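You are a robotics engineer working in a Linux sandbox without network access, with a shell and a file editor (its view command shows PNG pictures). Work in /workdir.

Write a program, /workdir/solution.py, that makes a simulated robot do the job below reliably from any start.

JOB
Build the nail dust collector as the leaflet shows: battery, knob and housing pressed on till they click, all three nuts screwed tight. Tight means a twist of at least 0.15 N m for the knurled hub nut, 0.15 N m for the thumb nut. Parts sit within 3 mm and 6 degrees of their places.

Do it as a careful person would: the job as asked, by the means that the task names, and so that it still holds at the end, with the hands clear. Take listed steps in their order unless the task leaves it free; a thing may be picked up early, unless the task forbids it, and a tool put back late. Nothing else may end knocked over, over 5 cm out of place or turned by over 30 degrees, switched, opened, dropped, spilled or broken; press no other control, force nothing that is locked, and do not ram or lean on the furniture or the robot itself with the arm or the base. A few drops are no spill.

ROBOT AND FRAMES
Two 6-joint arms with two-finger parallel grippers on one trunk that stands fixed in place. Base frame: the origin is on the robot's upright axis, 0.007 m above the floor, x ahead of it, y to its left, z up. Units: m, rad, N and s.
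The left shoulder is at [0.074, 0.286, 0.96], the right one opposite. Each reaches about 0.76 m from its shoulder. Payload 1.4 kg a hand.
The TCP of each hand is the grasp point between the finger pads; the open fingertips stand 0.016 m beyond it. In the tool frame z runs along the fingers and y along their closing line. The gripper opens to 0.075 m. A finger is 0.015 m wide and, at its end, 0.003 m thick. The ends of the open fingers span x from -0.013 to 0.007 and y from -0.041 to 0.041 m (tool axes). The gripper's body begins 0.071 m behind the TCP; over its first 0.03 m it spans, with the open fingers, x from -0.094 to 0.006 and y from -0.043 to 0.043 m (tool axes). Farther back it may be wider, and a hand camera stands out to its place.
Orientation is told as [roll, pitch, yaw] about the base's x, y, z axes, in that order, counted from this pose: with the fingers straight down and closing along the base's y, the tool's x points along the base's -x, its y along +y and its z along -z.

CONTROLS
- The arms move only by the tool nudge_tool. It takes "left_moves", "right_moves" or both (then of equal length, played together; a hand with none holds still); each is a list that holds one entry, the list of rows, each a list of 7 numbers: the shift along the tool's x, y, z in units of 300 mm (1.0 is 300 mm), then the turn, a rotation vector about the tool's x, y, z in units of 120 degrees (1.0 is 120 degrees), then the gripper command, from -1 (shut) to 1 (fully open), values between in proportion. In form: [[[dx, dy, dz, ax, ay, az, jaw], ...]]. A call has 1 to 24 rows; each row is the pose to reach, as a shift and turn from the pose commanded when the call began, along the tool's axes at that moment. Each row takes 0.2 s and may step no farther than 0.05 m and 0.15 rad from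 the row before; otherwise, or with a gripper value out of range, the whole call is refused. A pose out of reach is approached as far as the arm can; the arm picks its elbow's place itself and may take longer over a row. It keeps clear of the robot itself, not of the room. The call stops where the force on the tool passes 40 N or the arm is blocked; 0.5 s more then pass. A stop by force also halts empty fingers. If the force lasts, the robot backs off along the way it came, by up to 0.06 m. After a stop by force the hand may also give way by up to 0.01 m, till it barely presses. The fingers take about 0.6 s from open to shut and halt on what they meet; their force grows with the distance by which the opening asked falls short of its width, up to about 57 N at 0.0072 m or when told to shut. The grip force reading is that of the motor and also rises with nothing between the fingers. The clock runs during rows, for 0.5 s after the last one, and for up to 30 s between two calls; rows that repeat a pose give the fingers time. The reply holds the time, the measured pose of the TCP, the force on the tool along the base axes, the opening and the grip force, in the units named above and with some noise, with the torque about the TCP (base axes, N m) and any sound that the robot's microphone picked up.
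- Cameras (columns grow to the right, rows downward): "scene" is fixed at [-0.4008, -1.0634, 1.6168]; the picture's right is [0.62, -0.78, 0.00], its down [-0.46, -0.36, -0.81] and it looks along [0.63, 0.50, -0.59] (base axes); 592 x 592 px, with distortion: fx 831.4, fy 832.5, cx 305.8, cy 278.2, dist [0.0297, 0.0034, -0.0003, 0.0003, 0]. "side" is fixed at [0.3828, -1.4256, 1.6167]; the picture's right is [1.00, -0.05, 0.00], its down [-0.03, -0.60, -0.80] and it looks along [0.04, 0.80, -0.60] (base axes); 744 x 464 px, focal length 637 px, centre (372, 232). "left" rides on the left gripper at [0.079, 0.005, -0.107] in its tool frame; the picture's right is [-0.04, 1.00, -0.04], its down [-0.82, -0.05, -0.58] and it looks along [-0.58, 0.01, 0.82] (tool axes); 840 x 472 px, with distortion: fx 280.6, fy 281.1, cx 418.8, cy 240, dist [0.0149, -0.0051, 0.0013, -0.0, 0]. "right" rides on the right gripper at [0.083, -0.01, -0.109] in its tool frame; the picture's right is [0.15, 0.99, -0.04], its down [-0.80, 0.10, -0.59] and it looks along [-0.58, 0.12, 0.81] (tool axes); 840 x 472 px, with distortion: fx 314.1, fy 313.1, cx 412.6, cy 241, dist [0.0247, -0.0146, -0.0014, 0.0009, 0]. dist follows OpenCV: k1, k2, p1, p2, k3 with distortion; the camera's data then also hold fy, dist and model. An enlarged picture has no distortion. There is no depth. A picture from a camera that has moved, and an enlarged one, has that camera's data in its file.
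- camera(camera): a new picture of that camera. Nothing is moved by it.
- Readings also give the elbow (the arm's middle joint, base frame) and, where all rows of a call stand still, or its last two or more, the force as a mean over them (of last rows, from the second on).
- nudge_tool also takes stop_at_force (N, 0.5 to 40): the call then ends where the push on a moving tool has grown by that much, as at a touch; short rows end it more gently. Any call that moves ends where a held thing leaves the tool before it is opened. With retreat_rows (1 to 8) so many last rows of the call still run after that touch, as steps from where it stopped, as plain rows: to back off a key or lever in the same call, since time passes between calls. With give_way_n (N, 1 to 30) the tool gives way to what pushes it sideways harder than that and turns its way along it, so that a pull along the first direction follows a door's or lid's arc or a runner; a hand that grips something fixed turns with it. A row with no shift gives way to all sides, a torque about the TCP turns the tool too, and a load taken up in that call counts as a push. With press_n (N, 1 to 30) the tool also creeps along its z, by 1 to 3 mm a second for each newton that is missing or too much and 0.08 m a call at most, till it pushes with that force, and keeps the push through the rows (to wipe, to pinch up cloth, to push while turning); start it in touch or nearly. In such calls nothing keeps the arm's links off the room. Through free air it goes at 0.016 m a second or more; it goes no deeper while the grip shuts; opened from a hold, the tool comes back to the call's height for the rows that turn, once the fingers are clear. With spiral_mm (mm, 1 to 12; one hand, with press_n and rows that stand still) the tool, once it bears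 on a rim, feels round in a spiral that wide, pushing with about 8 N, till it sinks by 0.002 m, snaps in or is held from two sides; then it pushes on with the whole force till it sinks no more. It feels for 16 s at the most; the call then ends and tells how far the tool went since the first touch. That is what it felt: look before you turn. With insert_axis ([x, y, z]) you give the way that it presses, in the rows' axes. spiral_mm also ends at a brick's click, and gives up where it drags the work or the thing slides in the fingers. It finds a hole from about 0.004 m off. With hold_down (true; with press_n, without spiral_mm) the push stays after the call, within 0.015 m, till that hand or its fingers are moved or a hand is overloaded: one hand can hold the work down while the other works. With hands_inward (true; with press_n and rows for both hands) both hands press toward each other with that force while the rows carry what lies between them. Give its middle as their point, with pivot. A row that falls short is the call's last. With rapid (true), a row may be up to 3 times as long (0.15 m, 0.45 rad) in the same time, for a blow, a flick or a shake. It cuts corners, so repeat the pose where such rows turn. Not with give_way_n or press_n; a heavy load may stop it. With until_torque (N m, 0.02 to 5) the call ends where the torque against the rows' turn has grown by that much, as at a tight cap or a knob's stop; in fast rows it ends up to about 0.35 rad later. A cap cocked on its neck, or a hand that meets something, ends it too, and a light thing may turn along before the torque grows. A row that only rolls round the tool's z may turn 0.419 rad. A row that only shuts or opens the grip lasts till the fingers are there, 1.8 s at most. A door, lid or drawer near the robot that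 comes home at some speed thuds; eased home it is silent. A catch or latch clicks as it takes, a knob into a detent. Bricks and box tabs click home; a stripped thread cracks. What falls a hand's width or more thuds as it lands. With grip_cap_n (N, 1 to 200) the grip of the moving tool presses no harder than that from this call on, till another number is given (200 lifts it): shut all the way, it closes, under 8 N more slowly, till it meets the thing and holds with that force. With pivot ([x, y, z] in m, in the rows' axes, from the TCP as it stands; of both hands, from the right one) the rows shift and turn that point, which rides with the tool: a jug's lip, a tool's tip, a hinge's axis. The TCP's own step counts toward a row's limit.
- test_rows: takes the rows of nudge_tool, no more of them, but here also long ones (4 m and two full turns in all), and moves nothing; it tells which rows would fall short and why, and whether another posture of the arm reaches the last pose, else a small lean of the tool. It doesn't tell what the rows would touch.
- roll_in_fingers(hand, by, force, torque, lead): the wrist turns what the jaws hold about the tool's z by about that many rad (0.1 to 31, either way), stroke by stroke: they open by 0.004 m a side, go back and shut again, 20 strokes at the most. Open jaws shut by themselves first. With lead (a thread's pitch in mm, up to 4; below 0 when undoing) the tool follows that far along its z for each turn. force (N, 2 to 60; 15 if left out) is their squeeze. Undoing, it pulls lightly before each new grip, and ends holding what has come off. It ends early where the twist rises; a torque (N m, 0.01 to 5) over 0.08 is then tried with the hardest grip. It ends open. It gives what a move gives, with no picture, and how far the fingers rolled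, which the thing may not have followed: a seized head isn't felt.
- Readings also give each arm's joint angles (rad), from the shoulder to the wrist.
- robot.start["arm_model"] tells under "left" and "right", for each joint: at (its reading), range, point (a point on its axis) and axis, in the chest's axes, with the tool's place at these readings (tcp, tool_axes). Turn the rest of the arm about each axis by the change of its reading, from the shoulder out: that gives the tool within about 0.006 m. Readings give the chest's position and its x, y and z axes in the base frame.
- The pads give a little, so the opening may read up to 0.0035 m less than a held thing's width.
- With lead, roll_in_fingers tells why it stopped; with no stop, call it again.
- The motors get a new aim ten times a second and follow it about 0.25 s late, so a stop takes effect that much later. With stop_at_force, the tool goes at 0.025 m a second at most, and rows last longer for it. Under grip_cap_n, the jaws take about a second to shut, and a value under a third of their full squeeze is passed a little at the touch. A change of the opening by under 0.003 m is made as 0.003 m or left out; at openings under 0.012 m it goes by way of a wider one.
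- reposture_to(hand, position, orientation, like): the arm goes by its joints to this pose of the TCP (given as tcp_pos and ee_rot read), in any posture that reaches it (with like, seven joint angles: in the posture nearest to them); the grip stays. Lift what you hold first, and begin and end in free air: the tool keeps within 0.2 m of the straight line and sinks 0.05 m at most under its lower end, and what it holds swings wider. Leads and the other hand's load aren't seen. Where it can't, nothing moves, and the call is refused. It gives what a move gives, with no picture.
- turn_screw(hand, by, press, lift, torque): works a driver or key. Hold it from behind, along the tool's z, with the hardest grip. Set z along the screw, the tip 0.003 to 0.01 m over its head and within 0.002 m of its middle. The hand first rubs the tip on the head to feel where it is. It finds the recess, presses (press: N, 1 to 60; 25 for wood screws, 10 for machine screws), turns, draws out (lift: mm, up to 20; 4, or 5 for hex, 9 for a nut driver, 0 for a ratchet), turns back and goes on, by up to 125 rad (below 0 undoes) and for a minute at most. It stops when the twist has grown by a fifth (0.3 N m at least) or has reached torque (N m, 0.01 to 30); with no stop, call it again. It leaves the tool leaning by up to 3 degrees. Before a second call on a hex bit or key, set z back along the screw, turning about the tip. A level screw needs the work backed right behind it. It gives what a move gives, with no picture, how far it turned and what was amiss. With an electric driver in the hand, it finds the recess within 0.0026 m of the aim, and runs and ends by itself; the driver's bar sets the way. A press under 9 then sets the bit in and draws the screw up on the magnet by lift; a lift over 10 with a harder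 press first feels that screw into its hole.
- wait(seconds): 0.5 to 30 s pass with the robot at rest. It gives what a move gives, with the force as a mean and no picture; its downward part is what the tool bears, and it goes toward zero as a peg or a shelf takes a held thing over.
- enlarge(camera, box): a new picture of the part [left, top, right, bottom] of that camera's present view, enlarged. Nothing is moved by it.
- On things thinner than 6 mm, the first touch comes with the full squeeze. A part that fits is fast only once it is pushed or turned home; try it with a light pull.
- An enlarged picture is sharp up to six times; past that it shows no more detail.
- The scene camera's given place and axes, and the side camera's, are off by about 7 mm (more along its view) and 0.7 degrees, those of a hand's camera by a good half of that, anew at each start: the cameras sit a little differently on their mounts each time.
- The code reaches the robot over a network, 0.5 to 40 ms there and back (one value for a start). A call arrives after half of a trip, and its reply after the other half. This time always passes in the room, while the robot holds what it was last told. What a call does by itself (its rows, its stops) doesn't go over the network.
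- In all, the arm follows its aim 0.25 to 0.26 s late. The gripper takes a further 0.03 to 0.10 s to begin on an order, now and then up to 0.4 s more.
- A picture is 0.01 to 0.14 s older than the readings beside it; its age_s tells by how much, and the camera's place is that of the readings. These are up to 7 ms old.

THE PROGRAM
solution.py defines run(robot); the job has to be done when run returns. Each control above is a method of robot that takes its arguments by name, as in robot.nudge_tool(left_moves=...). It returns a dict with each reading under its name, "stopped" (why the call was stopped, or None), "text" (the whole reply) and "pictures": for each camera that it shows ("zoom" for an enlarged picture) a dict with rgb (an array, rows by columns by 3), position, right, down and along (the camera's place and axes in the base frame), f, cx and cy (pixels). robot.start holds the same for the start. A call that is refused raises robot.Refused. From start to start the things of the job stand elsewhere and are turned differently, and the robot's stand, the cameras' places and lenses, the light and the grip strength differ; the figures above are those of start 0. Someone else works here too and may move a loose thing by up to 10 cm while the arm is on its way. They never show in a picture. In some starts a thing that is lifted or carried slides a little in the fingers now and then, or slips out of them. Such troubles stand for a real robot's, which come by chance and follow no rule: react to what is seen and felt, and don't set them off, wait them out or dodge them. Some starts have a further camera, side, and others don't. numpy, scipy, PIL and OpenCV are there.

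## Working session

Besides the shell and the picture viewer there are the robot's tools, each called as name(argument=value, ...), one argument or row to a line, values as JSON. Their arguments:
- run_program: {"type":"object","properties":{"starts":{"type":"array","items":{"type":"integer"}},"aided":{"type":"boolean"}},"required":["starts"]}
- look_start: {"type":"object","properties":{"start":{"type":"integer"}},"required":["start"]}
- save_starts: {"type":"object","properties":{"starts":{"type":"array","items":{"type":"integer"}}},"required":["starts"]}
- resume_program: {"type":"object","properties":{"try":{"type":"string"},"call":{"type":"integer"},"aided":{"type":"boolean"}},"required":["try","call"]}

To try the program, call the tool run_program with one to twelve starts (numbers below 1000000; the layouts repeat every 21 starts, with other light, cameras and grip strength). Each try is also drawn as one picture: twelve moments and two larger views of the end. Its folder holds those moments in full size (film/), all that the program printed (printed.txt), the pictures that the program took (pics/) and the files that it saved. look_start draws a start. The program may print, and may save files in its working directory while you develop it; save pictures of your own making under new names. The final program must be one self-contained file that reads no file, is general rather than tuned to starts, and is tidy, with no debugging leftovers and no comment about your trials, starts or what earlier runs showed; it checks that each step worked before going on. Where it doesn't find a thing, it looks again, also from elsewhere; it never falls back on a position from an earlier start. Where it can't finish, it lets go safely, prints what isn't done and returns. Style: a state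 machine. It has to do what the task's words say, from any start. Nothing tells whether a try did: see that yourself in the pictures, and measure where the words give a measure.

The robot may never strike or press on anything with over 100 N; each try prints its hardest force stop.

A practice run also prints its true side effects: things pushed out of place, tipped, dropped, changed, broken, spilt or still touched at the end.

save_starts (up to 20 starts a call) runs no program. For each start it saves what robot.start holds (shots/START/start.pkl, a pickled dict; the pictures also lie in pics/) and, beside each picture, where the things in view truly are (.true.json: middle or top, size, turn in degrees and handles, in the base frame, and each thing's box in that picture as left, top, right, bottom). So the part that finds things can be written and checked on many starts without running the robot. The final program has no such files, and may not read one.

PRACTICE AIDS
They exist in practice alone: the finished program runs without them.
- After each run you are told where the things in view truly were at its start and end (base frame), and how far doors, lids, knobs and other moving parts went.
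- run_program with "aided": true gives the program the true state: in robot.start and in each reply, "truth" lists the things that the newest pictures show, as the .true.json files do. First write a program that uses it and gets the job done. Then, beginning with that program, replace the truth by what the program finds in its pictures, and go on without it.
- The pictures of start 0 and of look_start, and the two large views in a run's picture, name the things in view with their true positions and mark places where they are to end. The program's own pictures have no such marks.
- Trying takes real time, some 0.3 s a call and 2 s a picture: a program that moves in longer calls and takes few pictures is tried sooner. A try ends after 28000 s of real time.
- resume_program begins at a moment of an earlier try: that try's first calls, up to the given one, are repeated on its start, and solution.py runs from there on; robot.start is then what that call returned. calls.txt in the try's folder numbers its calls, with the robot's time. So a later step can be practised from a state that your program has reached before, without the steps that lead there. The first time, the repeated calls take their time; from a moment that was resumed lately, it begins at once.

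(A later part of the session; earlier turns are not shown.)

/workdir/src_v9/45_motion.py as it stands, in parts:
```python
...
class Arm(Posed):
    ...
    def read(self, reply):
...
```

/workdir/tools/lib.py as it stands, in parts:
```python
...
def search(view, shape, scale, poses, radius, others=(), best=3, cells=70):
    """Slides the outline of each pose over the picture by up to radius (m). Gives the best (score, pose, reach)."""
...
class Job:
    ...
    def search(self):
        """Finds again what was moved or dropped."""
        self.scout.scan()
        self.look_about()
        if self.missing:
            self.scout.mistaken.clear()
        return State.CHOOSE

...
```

View /tmp/m2.png

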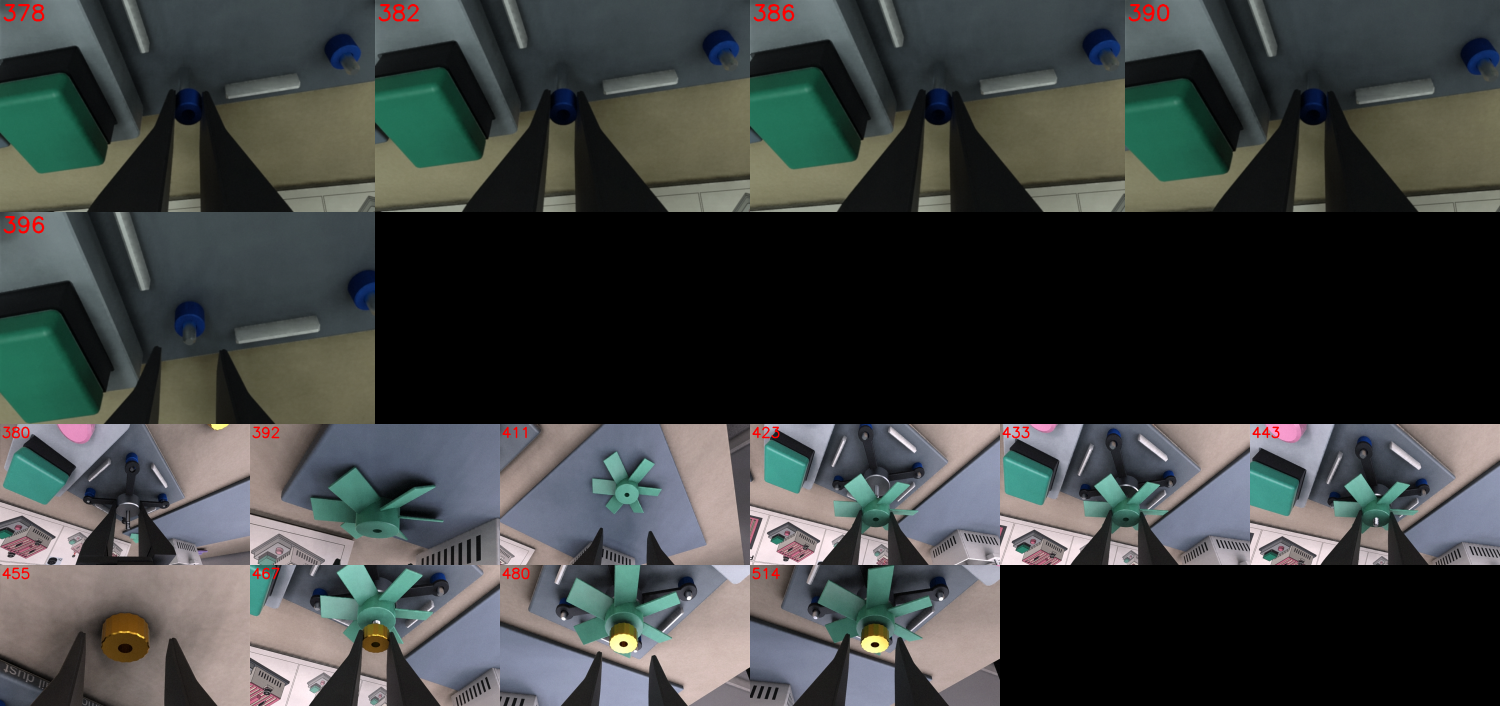

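```bash
cd /workdir && grep -n "TIGHT" src/*.py; grep -n "twist" src/45_motion.py; sed -n 270,305p src/70_hands.py; cat > /tmp/tw.py <<'EOF'
import re,glob
for d in sorted(glob.glob('/workdir/runs/04[45]_*')):
    out=[];cur=None
    for l in open(d+'/my.txt'):
        if 'STATE' in l:
            if cur is not None: out.append(cur)
            cur=[l.split('screw')[1].split()[0],0] if 'STATE screw' in l else None
        elif cur is not None and ' mv ' in l:
            m=re.search(r'M \[(.*?)\]',l); cur[1]=max(cur[1],abs(float(m.group(1).split(',')[2])))
    print(d[-12:],' '.join('%s %.2f'%tuple(o) for o in out), 'crack' if 'crack' in open(d+'/my.txt').read() else '')
EOF
python /tmp/tw.py
```

```text
src/70_hands.py:18:    TIGHT, RUN_DOWN = 0.22, 0.25
src/70_hands.py:264:            surplus = (surplus + arm.twist - self.TIGHT) * (arm.twist > self.TIGHT)
src/70_hands.py:265:            if surplus > self.TIGHT:
src/70_hands.py:268:        return surplus > self.TIGHT
37:        self.twist = reply[self.side + "_ft_torque"][2]
    def turn(self, arm, seat, holds):
        """Gives a nut one stroke. Tells how far it went with ease, whether the twist rose, and whether it is tight."""
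        nut, opening = seat.thing, arm.opening

        def reached():
            return int(np.argmin([norm(gap(aim, arm.reading)[3:]) for aim in aims]))

        for _ in range(4):
            nut.loosen(spread((0, 0, 0.7), 0))
            self.watch(arm, nut, seat.landmarks)
            hands = seat.pose(seat.misfit(nut)[1]) @ holds
            miss = norm(gap(hands[0], arm.T)[:2])
            arm.go(hands[0])
            if miss < 2 * MM:
                break
        aims = [raised(aim, -1.5 * MM) for aim in arm.aims_for(inverse(arm.base, hands))]
        arm.jaws(0.0)
        if abs(arm.width - nut.kind.grips[0][1] * nut.scale) > 4 * MM:
            raise Setback(f"the fingers missed the {nut.name}")
        stopped = bool(arm.play(aims[1:], until_torque=self.RUN_DOWN))
        easy = reached()
        tight = stopped and self.tighten(arm, aims[easy:])
        arm.jaws(opening)
        if stopped:
            arm.aim = arm.reading
        arm.move([raised(aim, 3.5 * MM) for aim in aims[reached()::-1] + aims[:1]])
        axis = pose(nut.seen_from(self.world.table)[:3, 3])
        self.world.chassis.loosen(spread((1.5, 1.5, 0), (0, 0, 4 if stopped else 0.5)), axis)
        return easy * norm(gap(holds[0], holds[1])[3:]), stopped, tight
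044_start347 hub 0.43 thumb 0.51 thumb 0.46 thumb 0.56 thumb 0.56 
044_start365 hub 0.43 thumb 0.64 thumb 0.47 thumb 0.46 thumb 0.50 
044_start368 hub 0.53 thumb 0.53 thumb 0.45 thumb 0.54 thumb 0.63 
044_start370 hub 0.47 thumb 0.45 thumb 0.59 thumb 0.80 thumb 0.44 
044_start371 hub 0.48 thumb 0.45 thumb 0.48 thumb 0.44 thumb 0.45 
044_start372 hub 0.53 thumb 0.44 thumb 0.47 thumb 0.73 thumb 0.67 
044_start373 hub 0.47 thumb 0.41 thumb 0.50 thumb 0.66 thumb 0.41 
044_start374 hub 0.45 thumb 0.39 thumb 0.57 thumb 0.55 thumb 0.67 
044_start375 hub 0.44 thumb 0.41 thumb 0.43 thumb 0.44 thumb 0.47 
044_start376 hub 0.42 thumb 0.35 thumb 0.46 thumb 0.65 thumb 0.43 
044_start377 hub 0.69 thumb 0.45 thumb 0.60 thumb 0.65 thumb 0.65 
044_start378 hub 0.51 thumb 0.45 thumb 0.53 thumb 0.42 thumb 0.54 
045_start379 hub 0.47 thumb 0.38 thumb 0.60 thumb 0.59 thumb 0.52 
045_start388  
045_start389 hub 0.53 thumb 0.43 thumb 0.48 thumb 0.42 thumb 0.50 thumb 0.53 
045_start392 hub 0.44 thumb 0.46 thumb 0.48 thumb 0.73 thumb 0.56 
045_start397 hub 0.51 thumb 0.34 thumb 0.54 thumb 0.67 thumb 0.52 
045_start398 hub 0.59 
045_start399 hub 0.48 thumb 0.42 thumb 0.33 thumb 0.50 thumb 0.51 
045_start410 hub 0.44 thumb 0.46 thumb 0.38 thumb 0.48 thumb 0.52 
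```

```bash
cd /workdir && cmp solution.py runs/047_start443/solution.py && cmp solution.py runs/046_start420/solution.py && echo same; sed -n 1,30p solution.py; grep -nE "open\(|pickle|imwrite|imread|truth|np\.load|np\.save|import os|print\(" solution.py; grep -niE "trial|\bstart [0-9]|earlier run|debug|todo|\btries\b" solution.py; grep -n "#" solution.py | cut -c1-150
```

```text
same
"""Builds the nail dust collector with two soft arms and their hand cameras.

The parts are found by fitting their outlines to pictures. Every sighting goes into one filter, which also learns how
far the arms' readings are off, so that a held part can be steered into its seat by sight. The job itself is the
state machine at the end of this file.
"""
import collections
import enum
import functools
import itertools
import math

import cv2
import numpy as np
from scipy import ndimage, optimize

MM = 1e-3
DEG = math.pi / 180
UP = np.array([0.0, 0.0, 1.0])


# ---------------------------------------------------------------- geometry

def rot_x(a):
    c, s = math.cos(a), math.sin(a)
    return np.array([[1, 0, 0], [0, c, -s], [0, s, c]])


def rot_y(a):
    c, s = math.cos(a), math.sin(a)
821:    """An arm's readings and commands. T is where its tool is believed to be in truth."""
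2247:                print(f"{state.name}: {trouble}")
2255:        print("Not done: " + "; ".join(undone) + "." if undone else "The dust collector is built.")
22:# ---------------------------------------------------------------- geometry
128:# ---------------------------------------------------------------- arm kinematics
170:# ---------------------------------------------------------------- shapes made of convex solids
337:# ---------------------------------------------------------------- the hand, in mm in the tool frame
339:# Sections of a finger: z, front x, back x, and its inner and outer face counted from the opening.
364:# ---------------------------------------------------------------- the kit, in mm at its nominal size
487:# ---------------------------------------------------------------- pictures and edge fitting
712:# ---------------------------------------------------------------- what is believed about all poses
814:# ---------------------------------------------------------------- moving an arm
972:# ---------------------------------------------------------------- the parts, how they are held and where they go
1152:# ---------------------------------------------------------------- the robot and the table
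1340:# ---------------------------------------------------------------- finding things
1430:        if breadth < 0.1 * length:  # A sheet seen edge on would match any straight edge.
1522:# ---------------------------------------------------------------- choosing grips, places and paths
1528:CARE = 5.0  # An awkward hand counts more at a seat: it sees the seat badly, and a push bends its wrist.
1924:# ---------------------------------------------------------------- what the hands can do
1926:# Where a hand looks over the table from: swing inwards (degrees), reach and height (m), and tilt (degrees).
1938:    # The twist (N m) that is read of a tight nut, the wrist's own friction included, and that which ends a fast stroke.
1941:    # Where to try again, along and across the camera's view. Along it, a thing that catches too low seems too far off.
2222:# ---------------------------------------------------------------- the job as a state machine
2391:        # What lies far off or close behind the chassis is fetched before the fan and the housing bar the way to it.
```

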